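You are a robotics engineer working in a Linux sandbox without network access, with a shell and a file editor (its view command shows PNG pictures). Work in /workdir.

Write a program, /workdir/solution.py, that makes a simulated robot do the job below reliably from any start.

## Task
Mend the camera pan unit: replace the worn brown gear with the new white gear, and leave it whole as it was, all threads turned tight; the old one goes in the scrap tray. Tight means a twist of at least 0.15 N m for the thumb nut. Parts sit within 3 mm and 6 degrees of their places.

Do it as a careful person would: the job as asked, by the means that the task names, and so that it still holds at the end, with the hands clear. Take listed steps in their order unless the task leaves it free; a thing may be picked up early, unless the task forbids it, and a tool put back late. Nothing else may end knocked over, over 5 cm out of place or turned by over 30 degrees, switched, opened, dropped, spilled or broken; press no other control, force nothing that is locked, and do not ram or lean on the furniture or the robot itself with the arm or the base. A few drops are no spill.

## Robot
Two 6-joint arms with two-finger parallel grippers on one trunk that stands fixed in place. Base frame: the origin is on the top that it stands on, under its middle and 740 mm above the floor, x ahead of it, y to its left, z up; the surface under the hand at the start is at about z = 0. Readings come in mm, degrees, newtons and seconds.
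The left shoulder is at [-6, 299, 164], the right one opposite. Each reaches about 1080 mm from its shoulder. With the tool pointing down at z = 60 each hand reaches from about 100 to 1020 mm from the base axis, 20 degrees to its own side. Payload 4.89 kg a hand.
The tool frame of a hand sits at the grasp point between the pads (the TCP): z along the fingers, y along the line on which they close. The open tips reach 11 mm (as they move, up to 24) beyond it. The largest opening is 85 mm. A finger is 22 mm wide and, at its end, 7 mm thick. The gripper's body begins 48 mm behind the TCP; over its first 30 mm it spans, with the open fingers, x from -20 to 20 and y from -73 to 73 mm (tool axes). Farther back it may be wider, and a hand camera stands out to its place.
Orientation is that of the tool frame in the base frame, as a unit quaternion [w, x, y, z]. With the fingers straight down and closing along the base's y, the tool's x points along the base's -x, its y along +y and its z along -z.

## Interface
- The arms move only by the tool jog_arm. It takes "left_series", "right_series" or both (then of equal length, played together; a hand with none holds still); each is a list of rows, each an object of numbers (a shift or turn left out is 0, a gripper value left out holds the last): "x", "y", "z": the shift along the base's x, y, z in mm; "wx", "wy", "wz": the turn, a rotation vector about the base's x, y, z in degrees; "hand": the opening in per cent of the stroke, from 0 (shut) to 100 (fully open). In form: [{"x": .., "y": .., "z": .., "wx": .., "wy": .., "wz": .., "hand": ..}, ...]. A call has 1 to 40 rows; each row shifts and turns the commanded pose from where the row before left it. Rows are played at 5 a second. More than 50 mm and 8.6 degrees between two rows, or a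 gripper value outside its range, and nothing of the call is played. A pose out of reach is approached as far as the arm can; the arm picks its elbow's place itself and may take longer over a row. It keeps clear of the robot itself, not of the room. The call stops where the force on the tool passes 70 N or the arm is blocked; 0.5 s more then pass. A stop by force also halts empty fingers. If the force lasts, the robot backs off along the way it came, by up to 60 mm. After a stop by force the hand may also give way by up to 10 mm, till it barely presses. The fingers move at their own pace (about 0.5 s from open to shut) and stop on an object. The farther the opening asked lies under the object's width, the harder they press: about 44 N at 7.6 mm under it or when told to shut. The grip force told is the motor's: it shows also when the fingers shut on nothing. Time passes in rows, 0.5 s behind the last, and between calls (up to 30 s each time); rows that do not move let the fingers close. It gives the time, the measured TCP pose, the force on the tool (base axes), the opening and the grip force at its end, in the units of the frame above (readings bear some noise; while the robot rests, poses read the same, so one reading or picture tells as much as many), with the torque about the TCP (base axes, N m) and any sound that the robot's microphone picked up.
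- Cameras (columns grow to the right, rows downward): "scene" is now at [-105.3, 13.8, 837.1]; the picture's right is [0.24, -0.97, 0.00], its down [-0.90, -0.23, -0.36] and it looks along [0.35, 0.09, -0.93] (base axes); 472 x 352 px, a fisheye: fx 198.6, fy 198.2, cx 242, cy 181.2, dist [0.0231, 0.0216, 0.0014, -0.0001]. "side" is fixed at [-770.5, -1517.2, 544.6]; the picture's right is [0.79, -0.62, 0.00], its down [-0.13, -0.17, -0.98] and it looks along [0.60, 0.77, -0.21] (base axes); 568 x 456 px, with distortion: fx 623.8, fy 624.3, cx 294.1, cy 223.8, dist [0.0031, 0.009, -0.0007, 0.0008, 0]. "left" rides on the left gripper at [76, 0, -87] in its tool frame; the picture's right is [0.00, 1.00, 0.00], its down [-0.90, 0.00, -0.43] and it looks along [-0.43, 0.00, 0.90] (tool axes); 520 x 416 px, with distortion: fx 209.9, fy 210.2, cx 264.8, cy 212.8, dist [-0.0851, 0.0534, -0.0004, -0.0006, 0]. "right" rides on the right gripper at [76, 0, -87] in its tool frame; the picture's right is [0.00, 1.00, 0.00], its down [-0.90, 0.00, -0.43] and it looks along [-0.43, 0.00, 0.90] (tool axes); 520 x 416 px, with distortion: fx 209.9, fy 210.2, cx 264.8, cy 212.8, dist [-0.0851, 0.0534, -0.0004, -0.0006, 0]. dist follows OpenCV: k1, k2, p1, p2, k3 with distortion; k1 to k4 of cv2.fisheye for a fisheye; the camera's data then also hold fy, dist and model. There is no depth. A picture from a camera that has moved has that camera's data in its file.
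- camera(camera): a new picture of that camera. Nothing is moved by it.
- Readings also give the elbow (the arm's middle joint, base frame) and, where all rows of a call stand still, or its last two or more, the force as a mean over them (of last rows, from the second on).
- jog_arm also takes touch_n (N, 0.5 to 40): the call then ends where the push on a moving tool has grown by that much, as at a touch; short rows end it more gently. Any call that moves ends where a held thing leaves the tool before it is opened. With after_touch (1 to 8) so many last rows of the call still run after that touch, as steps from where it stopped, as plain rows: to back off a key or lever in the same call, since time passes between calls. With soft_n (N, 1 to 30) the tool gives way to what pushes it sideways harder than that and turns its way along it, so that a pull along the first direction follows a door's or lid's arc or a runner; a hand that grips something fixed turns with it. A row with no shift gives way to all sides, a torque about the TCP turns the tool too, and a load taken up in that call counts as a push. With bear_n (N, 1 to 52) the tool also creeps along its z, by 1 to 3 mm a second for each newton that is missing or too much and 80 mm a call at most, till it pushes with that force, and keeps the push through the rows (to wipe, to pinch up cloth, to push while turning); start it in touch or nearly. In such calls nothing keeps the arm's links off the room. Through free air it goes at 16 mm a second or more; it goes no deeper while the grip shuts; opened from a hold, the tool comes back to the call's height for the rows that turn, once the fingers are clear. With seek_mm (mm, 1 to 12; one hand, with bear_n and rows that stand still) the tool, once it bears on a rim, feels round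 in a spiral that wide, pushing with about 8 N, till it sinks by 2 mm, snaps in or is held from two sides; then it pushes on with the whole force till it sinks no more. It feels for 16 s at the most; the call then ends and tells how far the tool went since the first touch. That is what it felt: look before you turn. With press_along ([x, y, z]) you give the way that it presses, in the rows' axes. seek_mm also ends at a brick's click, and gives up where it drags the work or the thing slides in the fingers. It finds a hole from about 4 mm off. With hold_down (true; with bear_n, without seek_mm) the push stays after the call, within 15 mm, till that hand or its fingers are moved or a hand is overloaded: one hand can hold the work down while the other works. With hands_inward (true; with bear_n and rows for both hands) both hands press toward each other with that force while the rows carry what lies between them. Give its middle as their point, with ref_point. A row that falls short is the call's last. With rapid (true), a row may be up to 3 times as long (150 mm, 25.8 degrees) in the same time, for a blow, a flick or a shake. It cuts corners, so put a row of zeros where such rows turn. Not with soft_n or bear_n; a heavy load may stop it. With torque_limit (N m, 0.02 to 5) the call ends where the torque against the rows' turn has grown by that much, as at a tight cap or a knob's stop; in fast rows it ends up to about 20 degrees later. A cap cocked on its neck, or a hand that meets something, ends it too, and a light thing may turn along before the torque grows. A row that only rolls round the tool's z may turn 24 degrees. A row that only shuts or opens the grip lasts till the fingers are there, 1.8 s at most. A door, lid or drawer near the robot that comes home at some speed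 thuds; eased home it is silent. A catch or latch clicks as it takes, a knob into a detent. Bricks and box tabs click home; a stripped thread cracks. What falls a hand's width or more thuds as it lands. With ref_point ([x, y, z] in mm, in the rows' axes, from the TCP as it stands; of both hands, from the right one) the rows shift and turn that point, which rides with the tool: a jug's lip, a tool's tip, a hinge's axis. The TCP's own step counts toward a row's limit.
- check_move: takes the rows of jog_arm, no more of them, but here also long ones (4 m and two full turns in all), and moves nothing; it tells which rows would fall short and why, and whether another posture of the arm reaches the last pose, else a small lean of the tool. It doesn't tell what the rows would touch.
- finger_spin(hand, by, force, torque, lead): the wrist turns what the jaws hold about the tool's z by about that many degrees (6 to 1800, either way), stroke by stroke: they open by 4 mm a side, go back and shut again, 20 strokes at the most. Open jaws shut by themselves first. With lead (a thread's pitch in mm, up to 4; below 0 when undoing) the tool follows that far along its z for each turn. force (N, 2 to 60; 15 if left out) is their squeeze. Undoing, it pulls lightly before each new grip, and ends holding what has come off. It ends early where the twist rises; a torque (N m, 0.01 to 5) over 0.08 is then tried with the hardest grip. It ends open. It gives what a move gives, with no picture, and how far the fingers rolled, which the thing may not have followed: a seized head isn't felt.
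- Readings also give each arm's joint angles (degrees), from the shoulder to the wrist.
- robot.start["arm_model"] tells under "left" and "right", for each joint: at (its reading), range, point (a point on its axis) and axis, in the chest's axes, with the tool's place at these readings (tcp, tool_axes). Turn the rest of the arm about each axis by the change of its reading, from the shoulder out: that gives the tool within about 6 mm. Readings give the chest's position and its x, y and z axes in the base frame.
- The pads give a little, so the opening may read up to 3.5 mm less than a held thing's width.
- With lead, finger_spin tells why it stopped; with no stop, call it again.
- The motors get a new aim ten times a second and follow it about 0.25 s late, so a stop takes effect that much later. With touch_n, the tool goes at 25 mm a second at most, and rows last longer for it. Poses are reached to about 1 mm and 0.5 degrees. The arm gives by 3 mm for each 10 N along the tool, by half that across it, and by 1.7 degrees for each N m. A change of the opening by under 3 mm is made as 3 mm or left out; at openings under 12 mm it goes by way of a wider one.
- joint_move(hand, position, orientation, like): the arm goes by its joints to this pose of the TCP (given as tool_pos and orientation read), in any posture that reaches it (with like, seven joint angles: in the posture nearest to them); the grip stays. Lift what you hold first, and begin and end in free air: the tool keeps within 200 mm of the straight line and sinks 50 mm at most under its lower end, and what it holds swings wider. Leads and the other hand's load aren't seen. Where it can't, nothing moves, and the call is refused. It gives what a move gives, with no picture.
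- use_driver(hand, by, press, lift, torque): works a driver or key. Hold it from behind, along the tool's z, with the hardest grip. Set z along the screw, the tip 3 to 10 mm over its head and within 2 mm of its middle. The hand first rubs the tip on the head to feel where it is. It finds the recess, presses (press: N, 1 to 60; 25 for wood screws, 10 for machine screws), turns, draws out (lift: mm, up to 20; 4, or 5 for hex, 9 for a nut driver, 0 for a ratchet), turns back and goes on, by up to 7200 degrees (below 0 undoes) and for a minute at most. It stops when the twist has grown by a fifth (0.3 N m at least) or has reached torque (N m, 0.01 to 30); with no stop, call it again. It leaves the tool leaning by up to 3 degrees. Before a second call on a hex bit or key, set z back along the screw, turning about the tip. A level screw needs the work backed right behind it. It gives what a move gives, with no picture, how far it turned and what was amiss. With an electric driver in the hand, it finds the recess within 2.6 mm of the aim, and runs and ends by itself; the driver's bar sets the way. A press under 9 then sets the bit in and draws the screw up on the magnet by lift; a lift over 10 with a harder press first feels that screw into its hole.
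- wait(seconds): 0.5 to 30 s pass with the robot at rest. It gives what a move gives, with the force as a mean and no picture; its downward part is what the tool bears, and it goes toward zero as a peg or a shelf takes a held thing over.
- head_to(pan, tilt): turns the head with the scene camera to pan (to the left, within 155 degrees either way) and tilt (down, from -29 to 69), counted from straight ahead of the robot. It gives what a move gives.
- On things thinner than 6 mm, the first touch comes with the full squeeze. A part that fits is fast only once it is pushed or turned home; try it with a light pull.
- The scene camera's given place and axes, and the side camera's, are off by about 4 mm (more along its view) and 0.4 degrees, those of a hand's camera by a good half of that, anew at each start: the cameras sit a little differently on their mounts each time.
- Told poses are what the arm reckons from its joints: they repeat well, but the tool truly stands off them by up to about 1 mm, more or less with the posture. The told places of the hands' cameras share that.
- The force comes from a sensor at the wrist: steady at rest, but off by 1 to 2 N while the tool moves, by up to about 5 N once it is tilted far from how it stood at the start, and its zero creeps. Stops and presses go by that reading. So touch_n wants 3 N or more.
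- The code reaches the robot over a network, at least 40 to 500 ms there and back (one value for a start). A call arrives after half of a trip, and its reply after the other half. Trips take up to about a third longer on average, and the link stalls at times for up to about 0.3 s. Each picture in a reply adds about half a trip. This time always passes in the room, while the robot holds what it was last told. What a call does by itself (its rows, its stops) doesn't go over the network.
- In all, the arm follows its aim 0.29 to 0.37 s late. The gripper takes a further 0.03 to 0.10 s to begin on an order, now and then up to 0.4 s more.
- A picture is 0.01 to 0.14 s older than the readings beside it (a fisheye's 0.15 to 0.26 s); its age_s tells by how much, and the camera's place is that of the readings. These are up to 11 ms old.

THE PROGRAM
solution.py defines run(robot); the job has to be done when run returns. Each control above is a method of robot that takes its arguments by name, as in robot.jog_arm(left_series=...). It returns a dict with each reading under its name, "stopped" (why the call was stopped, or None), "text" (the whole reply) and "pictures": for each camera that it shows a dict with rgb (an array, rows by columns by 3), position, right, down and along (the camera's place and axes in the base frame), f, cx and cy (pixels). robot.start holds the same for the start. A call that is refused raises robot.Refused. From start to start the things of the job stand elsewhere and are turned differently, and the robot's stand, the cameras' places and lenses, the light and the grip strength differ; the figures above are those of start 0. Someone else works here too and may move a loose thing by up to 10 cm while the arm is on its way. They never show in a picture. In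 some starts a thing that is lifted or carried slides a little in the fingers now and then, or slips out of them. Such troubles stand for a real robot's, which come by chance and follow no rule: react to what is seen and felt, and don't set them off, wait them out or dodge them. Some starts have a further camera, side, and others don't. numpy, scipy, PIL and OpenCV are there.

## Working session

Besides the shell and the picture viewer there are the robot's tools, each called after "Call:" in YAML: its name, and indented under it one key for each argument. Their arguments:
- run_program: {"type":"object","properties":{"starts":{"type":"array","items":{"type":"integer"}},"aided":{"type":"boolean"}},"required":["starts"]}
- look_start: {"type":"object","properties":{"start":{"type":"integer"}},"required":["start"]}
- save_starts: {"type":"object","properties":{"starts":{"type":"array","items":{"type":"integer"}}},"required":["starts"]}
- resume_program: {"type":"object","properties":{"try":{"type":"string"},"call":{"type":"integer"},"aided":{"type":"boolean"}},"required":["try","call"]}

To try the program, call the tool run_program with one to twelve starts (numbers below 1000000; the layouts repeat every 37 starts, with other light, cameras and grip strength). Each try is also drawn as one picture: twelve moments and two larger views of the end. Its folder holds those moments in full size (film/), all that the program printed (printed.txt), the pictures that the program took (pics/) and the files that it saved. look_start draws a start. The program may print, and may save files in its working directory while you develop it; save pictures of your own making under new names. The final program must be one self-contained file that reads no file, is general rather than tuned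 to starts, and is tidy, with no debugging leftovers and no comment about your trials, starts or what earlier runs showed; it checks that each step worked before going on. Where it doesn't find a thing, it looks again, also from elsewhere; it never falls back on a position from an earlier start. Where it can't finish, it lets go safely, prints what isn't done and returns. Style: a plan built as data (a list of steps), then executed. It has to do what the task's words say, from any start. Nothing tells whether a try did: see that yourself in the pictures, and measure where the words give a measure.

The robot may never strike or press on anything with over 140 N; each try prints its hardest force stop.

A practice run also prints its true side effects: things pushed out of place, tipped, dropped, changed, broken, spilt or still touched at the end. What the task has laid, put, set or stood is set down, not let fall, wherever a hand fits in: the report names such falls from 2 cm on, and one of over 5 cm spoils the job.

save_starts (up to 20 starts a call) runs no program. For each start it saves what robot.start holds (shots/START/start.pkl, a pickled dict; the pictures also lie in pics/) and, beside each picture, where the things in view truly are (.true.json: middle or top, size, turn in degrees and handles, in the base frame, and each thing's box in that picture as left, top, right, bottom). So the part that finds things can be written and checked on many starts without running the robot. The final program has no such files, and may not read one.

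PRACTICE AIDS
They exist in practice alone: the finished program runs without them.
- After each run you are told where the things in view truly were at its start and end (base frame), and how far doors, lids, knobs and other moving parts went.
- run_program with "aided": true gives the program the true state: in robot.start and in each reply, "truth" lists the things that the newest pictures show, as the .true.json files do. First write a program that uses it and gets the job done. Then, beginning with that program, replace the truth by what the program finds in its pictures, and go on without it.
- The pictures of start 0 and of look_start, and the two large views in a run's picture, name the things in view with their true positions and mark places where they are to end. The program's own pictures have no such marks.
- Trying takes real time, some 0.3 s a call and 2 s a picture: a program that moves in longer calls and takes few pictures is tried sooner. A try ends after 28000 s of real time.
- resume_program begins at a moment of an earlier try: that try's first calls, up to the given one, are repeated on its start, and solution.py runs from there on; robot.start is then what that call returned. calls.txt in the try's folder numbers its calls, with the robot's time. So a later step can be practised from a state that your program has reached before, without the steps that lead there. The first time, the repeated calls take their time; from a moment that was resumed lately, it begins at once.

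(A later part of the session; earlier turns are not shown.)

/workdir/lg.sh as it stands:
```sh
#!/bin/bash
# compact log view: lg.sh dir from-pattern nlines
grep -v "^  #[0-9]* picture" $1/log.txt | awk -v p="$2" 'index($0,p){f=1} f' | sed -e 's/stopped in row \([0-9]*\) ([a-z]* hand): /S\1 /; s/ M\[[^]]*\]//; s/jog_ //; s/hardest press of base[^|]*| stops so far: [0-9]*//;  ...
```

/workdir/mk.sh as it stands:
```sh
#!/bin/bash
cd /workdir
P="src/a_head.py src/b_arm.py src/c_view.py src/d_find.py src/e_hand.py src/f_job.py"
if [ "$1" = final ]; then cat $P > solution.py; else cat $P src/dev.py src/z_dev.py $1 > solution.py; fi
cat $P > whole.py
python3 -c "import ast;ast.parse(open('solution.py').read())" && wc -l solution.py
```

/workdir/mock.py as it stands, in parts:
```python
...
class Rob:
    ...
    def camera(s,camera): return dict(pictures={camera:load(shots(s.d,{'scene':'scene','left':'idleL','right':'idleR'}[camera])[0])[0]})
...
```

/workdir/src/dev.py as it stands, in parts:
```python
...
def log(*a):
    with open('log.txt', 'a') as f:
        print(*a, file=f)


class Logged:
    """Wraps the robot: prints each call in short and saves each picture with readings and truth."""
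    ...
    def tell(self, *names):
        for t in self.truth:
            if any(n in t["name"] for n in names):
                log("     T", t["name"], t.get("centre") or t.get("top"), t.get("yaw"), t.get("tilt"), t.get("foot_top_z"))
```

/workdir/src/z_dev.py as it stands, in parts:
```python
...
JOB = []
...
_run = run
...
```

```bash
cd /workdir && cat src/dev.py src/z_dev.py; ls runs/040_start250/pics/*.png | tail -32 | xargs -n1 basename | tr '\n' ' '; echo; sed -n 225,300p runs/040_start250/calls.txt | tr '\n' ';'
```

```text
# ---- development only
import pickle as _pickle


def log(*a):
    with open('log.txt', 'a') as f:
        print(*a, file=f)


class Logged:
    """Wraps the robot: prints each call in short and saves each picture with readings and truth."""

    def __init__(self, robot):
        self._r, self.start, self.Refused = robot, robot.start, robot.Refused
        self.last, self.n, self.tag, self.truth, self.known = robot.start, 0, "", [], {}

    def _line(self, name, kw, o):
        side = kw.get("hand") or ("left" if "left_series" in kw else "right")
        skip = ("t:", "left_", "right_", "chest", "head", "left joints", "right joints")
        ex = " | ".join(l for l in o["text"].split("\n") if not l.startswith(skip))
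        ex = ex.replace("the force on the tool changed by as much as was asked; the commanded pose now lies on the row's line, as far along as the tool got", "TOUCH")
        ex = ex.replace("; the commanded pose is now the measured one", "")
        opt = {k: v for k, v in kw.items() if not k.endswith("series") and k != "hand"}
        q = o[side + "_orientation"]; R = Rotation.from_quat([q[1], q[2], q[3], q[0]]).as_matrix()
        log("  #%d %.0fs %s %s %s yaw %.1f F%s M%s w%.1f %s %s" % (self.n, o["t"], name, side[0], o[side + "_tool_pos"], np.degrees(np.arctan2(-R[1, 0], -R[0, 0])),
              o[side + "_wrist_force"], o[side + "_moment"], o[side + "_grip_width"], opt or "", ex))

    def __getattr__(self, name):
        def call(**kw):
            o = getattr(self._r, name)(**kw)
            self.n += 1
            if name == "camera":
                p = dict(o["pictures"][kw["camera"]]); p["png"] = cv2.imencode(".png", p.pop("rgb"))[1]
                self.truth = o.get("truth", [])
                for t in self.truth:
                    self.known[t["name"]] = t
                r = {k: v for k, v in self.last.items() if k not in ("pictures", "truth", "arm_model")}
                _pickle.dump((p, r, self.truth, kw["camera"]), open("p%03d_%s.pkl" % (self.n, self.tag.replace(" ", "-")), "wb"))
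                log("  #%d picture %s %s" % (self.n, kw["camera"], self.tag))
            elif name == "check_move":
                if "fall short" in o["text"]:
                    log("  #%d check: %s" % (self.n, o["text"][:140].replace("\n", " ")))
            else:
                self.last = o
                if name in ("jog_arm", "finger_spin"):
                    self._line(name[:4], kw, o)
            return o
        return call

    def tell(self, *names):
        for t in self.truth:
            if any(n in t["name"] for n in names):
                log("     T", t["name"], t.get("centre") or t.get("top"), t.get("yaw"), t.get("tilt"), t.get("foot_top_z"))


def _wrap(cls, name, show=lambda self, a, r: r):
    f = getattr(cls, name)
    @functools.wraps(f)
    def g(self, *a, **k):
        ns = " ".join(x.name for x in a if isinstance(x, Thing))
        if cls is Job:
            log("==", name, ns)
        rob = getattr(self, "robot", None)
        if rob is not None and name in ("find", "straddle", "fit", "calibrate", "survey"):
            rob.tag = name + "-" + ns
        try:
            r = f(self, *a, **k)
        except Exception as e:
            log("  !!", name, ns, repr(e)[:200])
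            if name == "find":
                rob.tell(ns.replace("new ", "").split(" at ")[0])
            raise
        if cls is not Job:
            log("   >", name, ns, show(self, a, r))
            if name == "find":
                rob.tell(*{"pan unit": ["housing"]}.get(ns, [ns.replace("new ", "").split(" at ")[0]]))
        return r
    setattr(cls, name, g)


def _p(p):
    return p and "(%.2f %.2f yaw %.2f z %.1f%s)" % (p.x, p.y, wrap(p.yaw), p.z, " tilt %.0f" % p.tilt if p.tilt else "")


for _n in ("survey", "take_off", "scrap", "put_on", "tighten", "withdraw", "recover", "take", "fit", "park", "find_room_for"):
    _wrap(Job, _n)
_wrap(Hand, "find", lambda s, a, r: _p(r))
_wrap(Hand, "straddle", lambda s, a, r: (float(r.turn), float(r.depth), float(r.lean), r.proper, r.shift))
_wrap(Hand, "plate_shift")
_wrap(Hand, "calibrate", lambda s, a, r: (s.side, s.mount.round(2).tolist(), _p(s.bench.poses[UNIT])))
_wrap(Bench, "survey", lambda s, a, r: [(t.name, _p(p)) for t, p in s.poses.items()])
_fo, _match = fit_outline, Chart.match


def fit_outline(*a, **k):
    r = _fo(*a, **k); log("     outline", _p(r[0]), "share %.2f" % r[1]); return r


def _m(self, *a, **k):
    r = _match(self, *a, **k); log("     match", _p(r[0]), "score %.2f" % r[1]); return r


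_cs, _fb = colour_share, fit_body


def fit_body(views, part, near, allowed):
    r = _fb(views, part, near, allowed)
    log("     body", part.name, "near", _p(near), "->", _p(r), r and r.place([0, 0, part.height / 2]).round(1).tolist(), "unit", _p(JOB[0].bench.poses[UNIT]))
    return r


JOB = []
_init = Job.__init__


def _i(self, robot):
    _init(self, robot); JOB.append(self)


Job.__init__ = _i


def colour_share(*a):
    r = _cs(*a); log("     share", a[1], "%.2f" % r); return r


Chart.match = _m
PLAN = [(getattr(Job, s[0].__name__), *s[1:]) for s in PLAN]
_run = run


def run(robot):
    _run(Logged(robot))

179_left.png 182_left.png 201_left.png 205_left.png 209_left.png 231_left.png 234_left.png 238_left.png 257_left.png 260_left.png 264_left.png 295_left.png 298_left.png 317_left.png 320_left.png 324_left.png 345_left.png 348_left.png 352_left.png 365_left.png 376_left.png 379_left.png 383_left.png 401_left.png 404_left.png 421_left.png 425_left.png 444_left.png 447_left.png 464_left.png 468_left.png 486_left.png 
225 723.4 s jog_arm;226 724.5 s jog_arm;227 726.1 s jog_arm;228 726.2 s check_move;229 729.7 s jog_arm;230 729.7 s camera;231 729.9 s check_move;232 731.0 s jog_arm;233 731.1 s camera;234 731.3 s check_move;235 733.2 s jog_arm;236 734.3 s jog_arm;237 734.4 s camera;238 734.6 s check_move;239 735.8 s jog_arm;240 739.2 s jog_arm;241 746.4 s jog_arm;242 747.5 s jog_arm;243 749.3 s jog_arm;244 749.4 s check_move;245 750.6 s jog_arm;246 752.0 s jog_arm;247 753.0 s jog_arm;248 753.9 s jog_arm;249 760.2 s jog_arm;250 763.0 s jog_arm;251 764.3 s jog_arm;252 767.0 s jog_arm;253 768.3 s jog_arm;254 771.1 s jog_arm;255 772.4 s jog_arm;256 775.2 s jog_arm;257 776.5 s jog_arm;258 779.2 s jog_arm;259 780.4 s jog_arm;260 783.1 s jog_arm;261 784.7 s jog_arm;262 785.9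 s jog_arm;263 787.2 s jog_arm;264 787.3 s check_move;265 790.8 s jog_arm;266 791.8 s jog_arm;267 791.8 s camera;268 792.0 s check_move;269 793.2 s jog_arm;270 793.3 s camera;271 793.5 s check_move;272 797.0 s jog_arm;273 801.4 s jog_arm;274 802.5 s jog_arm;275 804.5 s jog_arm;276 805.7 s jog_arm;277 805.7 s check_move;278 806.8 s jog_arm;279 807.8 s jog_arm;280 808.7 s jog_arm;281 815.7 s jog_arm;282 818.5 s jog_arm;283 819.6 s jog_arm;284 820.8 s jog_arm;285 822.2 s jog_arm;286 822.2 s check_move;287 825.7 s jog_arm;288 825.8 s camera;289 826.0 s check_move;290 827.1 s jog_arm;291 827.1 s camera;292 827.3 s check_move;293 829.0 s jog_arm;294 830.2 s jog_arm;295 830.2 s camera;296 830.4 s check_move;297 831.6 s jog_arm;298 835.1 s jog_arm;299 843.1 s jog_arm;300 844.0 s jog_arm;
```

```bash
cd /workdir && cat > src/x_drop2.py <<'EOF'

# deliberate releases of the plate and the study camera, to exercise the recovery
DROP = collections.defaultdict(float, {"study": .6, "bearing": .5})


class Dropper:
    def __init__(self, robot):
        self._r, self.start, self.Refused = robot, robot.start, robot.Refused
        self.rng = np.random.default_rng(int(robot.start["pictures"]["left"]["rgb"].sum()) % 100000)
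        self.hold, self.count, self.drops = None, None, collections.Counter()

    def __getattr__(self, name):
        return getattr(self._r, name)

    def jog_arm(self, **kw):
        hand = JOB[0].hand
        key = "left_series" if "left_series" in kw else "right_series"
        if hand and hand.hold is not self.hold:
            self.hold = hand.hold
            self.count = None
            if self.hold and not self.hold.tilt and self.hold.proper and self.drops[self.hold.part] < 2 and self.rng.random() < DROP[self.hold.part.name.split()[0]]:
                self.count = self.rng.uniform(10, 330)
        if self.count is not None and len(kw) == 1:
            for k, row in enumerate(kw[key]):
                self.count -= np.linalg.norm([row["x"], row["y"], row["z"]])
                if self.count < 0:
                    self.count = None
                    self.drops[self.hold.part] += 1
                    rows = [dict(r) for r in kw[key][:k + 2]]
                    rows[k]["hand"] = (self.hold.width + 12) / .85
                    self._r.jog_arm(**{key: rows})
                    self._r.wait(seconds=2)
                    o = self._r.jog_arm(**{key: [dict(hand=0)]})
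                    log("  DROP", self.hold.part.name, o[hand.side + "_tool_pos"], "row", {a: round(b) for a, b in row.items() if a in "xyz"})
                    for cam in ("scene", hand.side):
                        self._r.camera(camera=cam)
                        self._r.tell(self.hold.part.name.replace("new ", "").split(" at ")[0])
                    return dict(o, stopped="the held thing left the tool")
        return self._r.jog_arm(**kw)


def run(robot):
    _run(Dropper(Logged(robot)))
EOF
./mk.sh; cat dr.sh
```

```text
1614 solution.py
#!/bin/bash
# drops and what became of them
for d in "$@"; do echo "--- $d"; python3 - $d <<'P'
import sys,re
L=open(sys.argv[1]+'/log.txt').read().split('\n'); last=None; show=0
for i,l in enumerate(L):
    if 'DROP' in l:
        ts=[x for x in L[i+1:i+9] if x.startswith('     T')]; ts=list(dict.fromkeys(ts))
        print(l[:100],'|',' '.join(re.sub(r'\s+T [a-z ]*','',t) for t in ts)); show=1
    elif '!!' in l and 'slipped' not in l and l[-40:]!=last: print('    ',l[:150]); last=l[-40:]
    elif 'body' in l[:12]: print('    ',re.sub(r'body .* near','near',l.split(' unit')[0]).strip()[:120])
    elif 'z 84.0) score' in l: print('    ',l.strip())
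P
done
```

Call:
run_program:
  starts: [250,255]
  aided: true

```text
start 250: the program ran to its end; ended at 1387 s after 433 calls; force stops 0; side effects: none; picture: runs/041_start250/film.png
truly, at the start (base frame, mm): pan unit housing middle [185.0, 87.0, 48.0], turned -98.0 degrees; white gear middle [358.0, 255.0, 15.0], turned -94.0 degrees; blue gear middle [185.0, 85.0, 65.0], turned -98.0 degrees; bearing plate middle [185.0, 87.0, 81.0], turned -98.0 degrees; thumb nut middle [197.0, 164.0, 92.0], turned -98.0 degrees; thumb nut middle [174.0, 10.0, 92.0], turned -98.0 degrees; study camera middle [174.0, 55.0, 123.0], turned -98.0 degrees; pan scrap top [207.0, -273.0, 4.0], turned -91.0 degrees; pan unit leaflet middle [505.0, -131.0, 133.0], turned -92.0 degrees; spares tray middle [358.0, 255.0, 9.0], turned -94.0 degrees
truly, at the end (base frame, mm): pan unit housing middle [176.0, 94.0, 48.0], turned -97.0 degrees; white gear middle [179.0, 121.0, 57.0], turned 89.0 degrees; blue gear middle [175.0, 92.0, 65.0], turned -98.0 degrees; bearing plate middle [176.0, 95.0, 81.0], turned -97.0 degrees; thumb nut middle [186.0, 172.0, 92.0], turned 8.0 degrees; thumb nut middle [166.0, 17.0, 92.0], turned -35.0 degrees; study camera middle [166.0, 63.0, 123.0], turned -98.0 degrees; worn brown gear middle [208.0, -272.0, 15.0], turned -119.0 degrees; pan scrap top [207.0, -273.0, 4.0], turned -91.0 degrees
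The worn gear is in the scrap tray, and the unit is whole again with the new gear in it.

start 255: the program ran to its end; ended at 1394 s after 405 calls; force stops 0; side effects: none; picture: runs/041_start255/film.png
truly, at the start (base frame, mm): pan unit housing middle [265.0, 54.0, 48.0], turned -64.0 degrees; white gear middle [221.0, 278.0, 15.0], turned -68.0 degrees; blue gear middle [266.0, 52.0, 65.0], turned -64.0 degrees; brass output gear middle [279.0, 24.0, 87.0], turned -64.0 degrees; bearing plate middle [265.0, 54.0, 81.0], turned -64.0 degrees; thumb nut middle [231.0, 125.0, 92.0], turned -64.0 degrees; thumb nut middle [299.0, -16.0, 92.0], turned -64.0 degrees; study camera middle [274.0, 22.0, 123.0], turned -64.0 degrees; worn brown gear middle [253.0, 79.0, 57.0], turned -64.0 degrees; pan scrap top [235.0, -202.0, 4.0], turned 165.0 degrees; pan unit leaflet middle [477.0, 45.0, 133.0], turned -87.0 degrees; scrap tray middle [235.0, -202.0, 9.0], turned 165.0 degrees
truly, at the end (base frame, mm): pan unit housing middle [263.0, 53.0, 48.0], turned -65.0 degrees; white gear middle [252.0, 77.0, 57.0], turned 117.0 degrees; blue gear middle [264.0, 50.0, 65.0], turned -65.0 degrees; brass output gear middle [277.0, 23.0, 87.0], turned -65.0 degrees; bearing plate middle [263.0, 53.0, 80.0], turned -65.0 degrees; thumb nut middle [230.0, 123.0, 92.0], turned 45.0 degrees; thumb nut middle [297.0, -18.0, 92.0], turned 86.0 degrees; study camera middle [272.0, 20.0, 123.0], turned -65.0 degrees; worn brown gear middle [235.0, -204.0, 15.0], turned -89.0 degrees; pan scrap top [235.0, -202.0, 4.0], turned 165.0 degrees
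The worn gear is in the scrap tray, and the unit is whole again with the new gear in it.
```

```bash
cd /workdir && grep -n "T pan unit housing\|^== " runs/041_start250/log.txt | grep -v "== take \|== park\|== fit" | cut -c1-110 | uniq -f1 | head -70; ./lg.sh runs/041_start250 "== put_on brass" 50 200
```

```text
1:== survey 
14:== take_off study camera
15:== withdraw 
48:     T pan unit housing [185.0, 87.0, 48.0] -98.0 0 [0.0, 96.0]
62:== find_room_for bearing plate
63:== take_off thumb nut at the output end
70:     T pan unit housing [185.0, 87.0, 48.0] -98.0 0 [0.0, 96.0]
87:== take_off thumb nut at the motor end
94:     T pan unit housing [184.0, 87.0, 48.0] -99.0 0 [0.0, 96.0]
111:== take_off bearing plate
118:     T pan unit housing [184.0, 88.0, 48.0] -99.0 0 [0.0, 96.0]
133:== take_off spacer
140:     T pan unit housing [184.0, 88.0, 48.0] -99.0 0 [0.0, 96.0]
154:== take_off brass output gear
161:     T pan unit housing [184.0, 88.0, 48.0] -99.0 0 [0.0, 96.0]
176:== take_off blue gear
183:     T pan unit housing [184.0, 88.0, 48.0] -99.0 0 [0.0, 96.0]
198:== scrap worn brown gear
210:     T pan unit housing [184.0, 88.0, 48.0] -99.0 0 [0.0, 96.0]
233:== put_on new white gear
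240:     T pan unit housing [184.0, 88.0, 48.0] -99.0 0 [0.0, 96.0]
275:== put_on blue gear
281:     T pan unit housing [184.0, 88.0, 48.0] -99.0 0 [0.0, 96.0]
315:== put_on brass output gear
321:     T pan unit housing [184.0, 88.0, 48.0] -99.0 0 [0.0, 96.0]
355:== put_on spacer
361:     T pan unit housing [184.0, 88.0, 48.0] -99.0 0 [0.0, 96.0]
394:== put_on bearing plate
400:     T pan unit housing [184.0, 88.0, 48.0] -99.0 0 [0.0, 96.0]
448:== put_on thumb nut at the motor end
454:     T pan unit housing [184.0, 88.0, 48.0] -99.0 0 [0.0, 96.0]
487:     T pan unit housing [178.0, 93.0, 48.0] -98.0 0 [0.0, 96.0]
489:== tighten thumb nut at the motor end
490:== put_on thumb nut at the motor end
496:     T pan unit housing [178.0, 93.0, 48.0] -98.0 0 [0.0, 96.0]
511:== put_on thumb nut at the output end
517:     T pan unit housing [177.0, 94.0, 48.0] -97.0 0 [0.0, 96.0]
550:== tighten thumb nut at the output end
551:== put_on thumb nut at the output end
557:     T pan unit housing [177.0, 94.0, 48.0] -97.0 0 [0.0, 96.0]
571:== put_on study camera
577:     T pan unit housing [176.0, 94.0, 48.0] -97.0 0 [0.0, 96.0]
612:== withdraw 
== put_on brass output gear
  #232 737s l [108.6, 99.8, 174.7] yaw 171.1 F[0.4, -0.3, -0.3] w30.0  
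     match (183.45 88.10 yaw -99.00 z 0.0) score 0.94
     outline (183.43 88.05 yaw -99.05 z 0.0) share 1.00
   > find pan unit (183.43 88.05 yaw -99.05 z 0.0)
     T pan unit housing [184.0, 88.0, 48.0] -99.0 0 [0.0, 96.0]
== take brass output gear
  #235 740s l [204.3, -60.5, 184.4] yaw -180.0 F[-0.2, 0.3, -0.3] w30.0  
  #236 741s l [204.2, -59.7, 135.4] yaw -180.0 F[-0.3, -0.3, -0.1] w30.0  
     match (280.40 -59.40 yaw -89.84 z 0.0) score 1.00
     share blue 0.00
     share red 0.00
     outline (280.52 -59.43 yaw -89.84 z 0.0) share 1.00
   > find brass output gear (280.52 -59.43 yaw -89.84 z 0.0)
     T brass output gear [281.0, -59.0, 25.0] -85.0 0 [0.0, 50.0]
  #239 742s l [204.4, -59.8, 185.3] yaw -180.0 F[-0.4, -0.2, -0.9] w30.3  
  #240 746s l [280.9, -59.6, 185.1] yaw -89.8 F[-0.6, -0.3, -0.5] w30.0  
  #241 753s l [280.9, -60.1, 44.1] yaw -89.8 F[-0.4, -0.5, 0.2] w30.0 {'touch_n': 5.0} 
   > straddle brass output gear (0.0, 45.0, 0.0, True, 0.0)
  #242 754s l [280.7, -60.0, 44.2] yaw -89.8 F[-0.4, 0.0, 0.8] w14.1  
  #243 756s l [281.1, -59.9, 184.9] yaw -89.8 F[-0.1, -0.4, -1.9] w14.1  
== fit brass output gear
  #245 758s l [260.2, -5.1, 184.6] yaw -87.6 F[-0.2, -0.6, -1.7] w14.1  
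  #246 759s l [178.7, 55.0, 184.5] yaw -99.1 F[0.3, -0.4, -1.4] w14.1  
  #247 760s l [178.1, 55.6, 163.5] yaw -99.1 F[-0.1, -0.2, -1.3] w14.1  
  #248 761s l [178.1, 55.6, 159.3] yaw -99.1 F[-0.1, -0.4, -1.4] w14.1  
  #249 768s l [178.4, 55.1, 117.9] yaw -99.1 F[-0.2, -1.3, -2.0] w14.1 {'touch_n': 3.5} S30 TOUCH
  #250 770s l [178.1, 55.1, 106.5] yaw -99.1 F[0.2, -0.7, -1.1] w14.1 {'bear_n': 4, 'soft_n': 1} 
  #251 772s l [178.2, 55.1, 106.3] yaw -99.1 F[-0.2, -0.5, 0.2] w14.1 {'touch_n': 3.5} S3 TOUCH
  #252 773s l [178.1, 55.1, 106.2] yaw -99.1 F[-0.2, -0.2, -0.2] w30.0  
  #253 774s l [178.6, 54.8, 185.3] yaw -99.1 F[0.2, -0.1, -0.9] w30.0  
  #255 778s l [259.0, 76.0, 174.1] yaw -8.9 F[-0.1, -0.3, 0.0] w30.0  
     match (183.43 88.05 yaw -99.05 z 0.0) score 0.93
     outline (183.65 87.43 yaw -98.96 z 0.0) share 1.00
   > find pan unit (183.65 87.43 yaw -98.96 z 0.0)
     T pan unit housing [184.0, 88.0, 48.0] -99.0 0 [0.0, 96.0]
     share brown 1.00
== put_on spacer
  #258 779s l [258.7, 75.2, 174.4] yaw -9.1 F[-0.3, -0.5, 0.0] w30.0  
     match (183.65 87.43 yaw -98.96 z 0.0) score 0.94
     outline (183.52 87.59 yaw -98.97 z 0.0) share 1.00
   > find pan unit (183.52 87.59 yaw -98.97 z 0.0)
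     T pan unit housing [184.0, 88.0, 48.0] -99.0 0 [0.0, 96.0]
== take spacer
  #261 781s l [377.0, -1.3, 184.4] yaw 0.2 F[-0.3, -0.2, -0.5] w30.0  
  #262 782s l [377.1, -1.2, 135.0] yaw 0.2 F[0.0, -0.1, -0.1] w30.0  
     match (300.70 0.40 yaw -90.08 z 0.0) score 1.00
     share blue 0.00
     share red 0.00
     outline (300.95 0.10 yaw -90.08 z 0.0) share 1.00
```

```bash
cd /workdir && ./lg.sh runs/041_start250 "== put_on thumb nut at the motor" 50 260; ./lg.sh runs/041_start255 "== fit brass" 14 200
```

```text
== put_on thumb nut at the motor end
  #324 893s l [108.2, 98.7, 174.4] yaw 170.8 F[0.1, -0.6, -0.6] w0.0  
     match (183.82 87.40 yaw -99.04 z 0.0) score 0.87
     outline (183.57 87.31 yaw -99.01 z 0.0) share 1.00
   > find pan unit (183.57 87.31 yaw -99.01 z 0.0)
     T pan unit housing [184.0, 88.0, 48.0] -99.0 0 [0.0, 96.0]
== take thumb nut at the motor end
  #327 895s l [181.5, -89.6, 184.4] yaw 150.1 F[-0.3, 0.3, -0.2] w0.0  
  #328 897s l [181.8, -89.6, 135.4] yaw 150.2 F[0.0, -0.2, 0.0] w0.0  
     match (247.50 -127.40 yaw 0.00 z 0.0) score 1.00
     share blue 0.00
     share red 0.00
     outline (247.29 -127.79 yaw 0.00 z 0.0) share 1.00
   > find thumb nut at the motor end (247.29 -127.79 yaw 0.00 z 0.0)
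     T thumb nut [247.0, -128.0, 9.0] 11.0 0 [0.0, 18.0]
     T thumb nut [153.0, -72.0, 9.0] 4.0 0 [0.0, 18.0]
  #331 898s l [181.4, -89.6, 185.2] yaw 150.2 F[-0.3, -0.3, -0.4] w0.0  
  #332 899s l [246.8, -127.5, 185.4] yaw 150.2 F[-0.1, -0.3, -0.3] w33.9  
  #333 907s l [246.9, -128.3, 27.9] yaw 149.7 F[-0.1, -0.6, 0.2] w33.9 {'touch_n': 5.0} 
   > straddle thumb nut at the motor end (150.0, 27.6, 0.0, True, 0.0)
  #334 908s l [246.9, -128.2, 27.8] yaw 149.7 F[0.0, -0.4, -0.1] w21.6  
  #335 910s l [246.8, -127.6, 184.5] yaw 149.7 F[-0.4, -0.4, -1.2] w21.6  
== fit thumb nut at the motor end
  #337 912s l [260.2, -0.3, 184.8] yaw 159.5 F[-0.3, -0.8, -0.4] w21.6  
  #338 914s l [196.4, 163.8, 185.3] yaw 170.9 F[-0.5, -0.7, -0.8] w21.6  
  #339 916s l [195.8, 164.8, 144.0] yaw 170.9 F[-0.3, -0.6, 0.1] w21.6  
  #340 917s l [195.6, 164.9, 140.0] yaw 170.9 F[-0.1, -0.5, -0.1] w21.6  
  #341 921s l [195.6, 164.2, 122.8] yaw 170.9 F[0.0, -0.2, -0.6] w21.6 {'touch_n': 3.5} S15 TOUCH
  #342 939s l [188.3, 170.3, 116.2] yaw 169.0 F[4.1, 12.6, 0.1] w21.3 {'bear_n': 5, 'seek_mm': 4} the left tool went since the first touch: [-7.0, 5.7, -0.8]
  #343 939s l [188.2, 170.3, 116.2] yaw 169.0 F[0.7, 0.3, -0.2] w21.3 {'touch_n': 3.5} S1 TOUCH
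  #344 940s l [188.2, 170.3, 116.2] yaw 169.0 F[0.0, -0.9, -0.3] w33.9  
  #345 942s l [188.1, 170.7, 184.6] yaw 169.0 F[-0.2, -0.5, -0.8] w33.9  
  #347 944s l [108.3, 99.3, 175.3] yaw 170.9 F[0.5, 0.0, -0.5] w33.9  
     match (178.57 94.81 yaw -99.01 z 0.0) score 0.85
     outline (177.96 93.37 yaw -97.97 z 0.0) share 1.00
   > find pan unit (177.96 93.37 yaw -97.97 z 0.0)
     T pan unit housing [178.0, 93.0, 48.0] -98.0 0 [0.0, 96.0]
     share grey 0.98
== tighten thumb nut at the motor end
== put_on thumb nut at the motor end
  #350 945s l [102.4, 104.2, 175.1] yaw 171.9 F[0.3, -0.5, -0.5] w33.9  
     match (177.96 93.37 yaw -97.97 z 0.0) score 0.87
     outline (178.05 93.32 yaw -97.94 z 0.0) share 1.00
   > find pan unit (178.05 93.32 yaw -97.94 z 0.0)
     T pan unit housing [178.0, 93.0, 48.0] -98.0 0 [0.0, 96.0]
     share grey 0.97
  #353 947s l [188.9, 170.8, 184.8] yaw -158.0 F[-0.4, -0.7, -0.7] w33.9  
  #354 951s l [188.6, 170.3, 116.8] yaw -158.0 F[0.2, -0.1, -0.1] w33.9 {'touch_n': 5.0} 
  #355 952s l [188.6, 170.6, 117.9] yaw -158.0 F[0.0, 0.1, 0.0] w33.9 {'touch_n': 5.0} 
   > straddle thumb nut at the motor end (300.0, 27.6, 0.0, True, 0.0)
== fit brass output gear
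  #236 790s r [278.3, 23.7, 184.5] yaw 115.7 F[0.1, -0.8, -2.1] w14.0  
  #237 791s r [278.6, 24.4, 163.1] yaw 115.7 F[-0.4, -0.7, -1.4] w14.0  
  #238 792s r [278.7, 23.5, 159.2] yaw 115.3 F[-0.6, -0.6, -2.7] w14.0  
  #239 798s r [278.9, 23.8, 125.4] yaw 115.3 F[0.0, -0.8, -2.1] w14.0 {'touch_n': 3.5} S25 TOUCH
  #240 805s r [277.7, 23.0, 106.2] yaw 115.3 F[0.0, 0.1, 0.0] w14.0 {'bear_n': 5, 'seek_mm': 4} the right tool went since the first touch: [-1.1, -0.6, 0.0] | S2 it sank and bears again, or is held fr
  #241 806s r [277.7, 23.0, 106.2] yaw 115.3 F[-0.7, -0.5, 0.0] w14.0 {'touch_n': 3.5} S3 TOUCH
  #242 808s r [277.7, 23.0, 106.1] yaw 115.3 F[-0.5, -0.6, -0.2] w29.9  
  #243 809s r [277.8, 23.2, 185.0] yaw 115.3 F[-0.8, 0.3, -1.7] w29.9  
  #245 813s r [195.5, 20.2, 174.8] yaw -154.6 F[0.4, -0.7, -1.5] w29.9  
     match (264.27 53.49 yaw -64.63 z 0.0) score 0.94
     outline (263.86 53.13 yaw -64.68 z 0.0) share 0.98
   > find pan unit (263.86 53.13 yaw -64.68 z 0.0)
     T pan unit housing [264.0, 54.0, 48.0] -64.0 0 [0.0, 96.0]
```

```bash
cd /workdir && ./mk.sh src/x_drop2.py
```

```text
1657 solution.py
```

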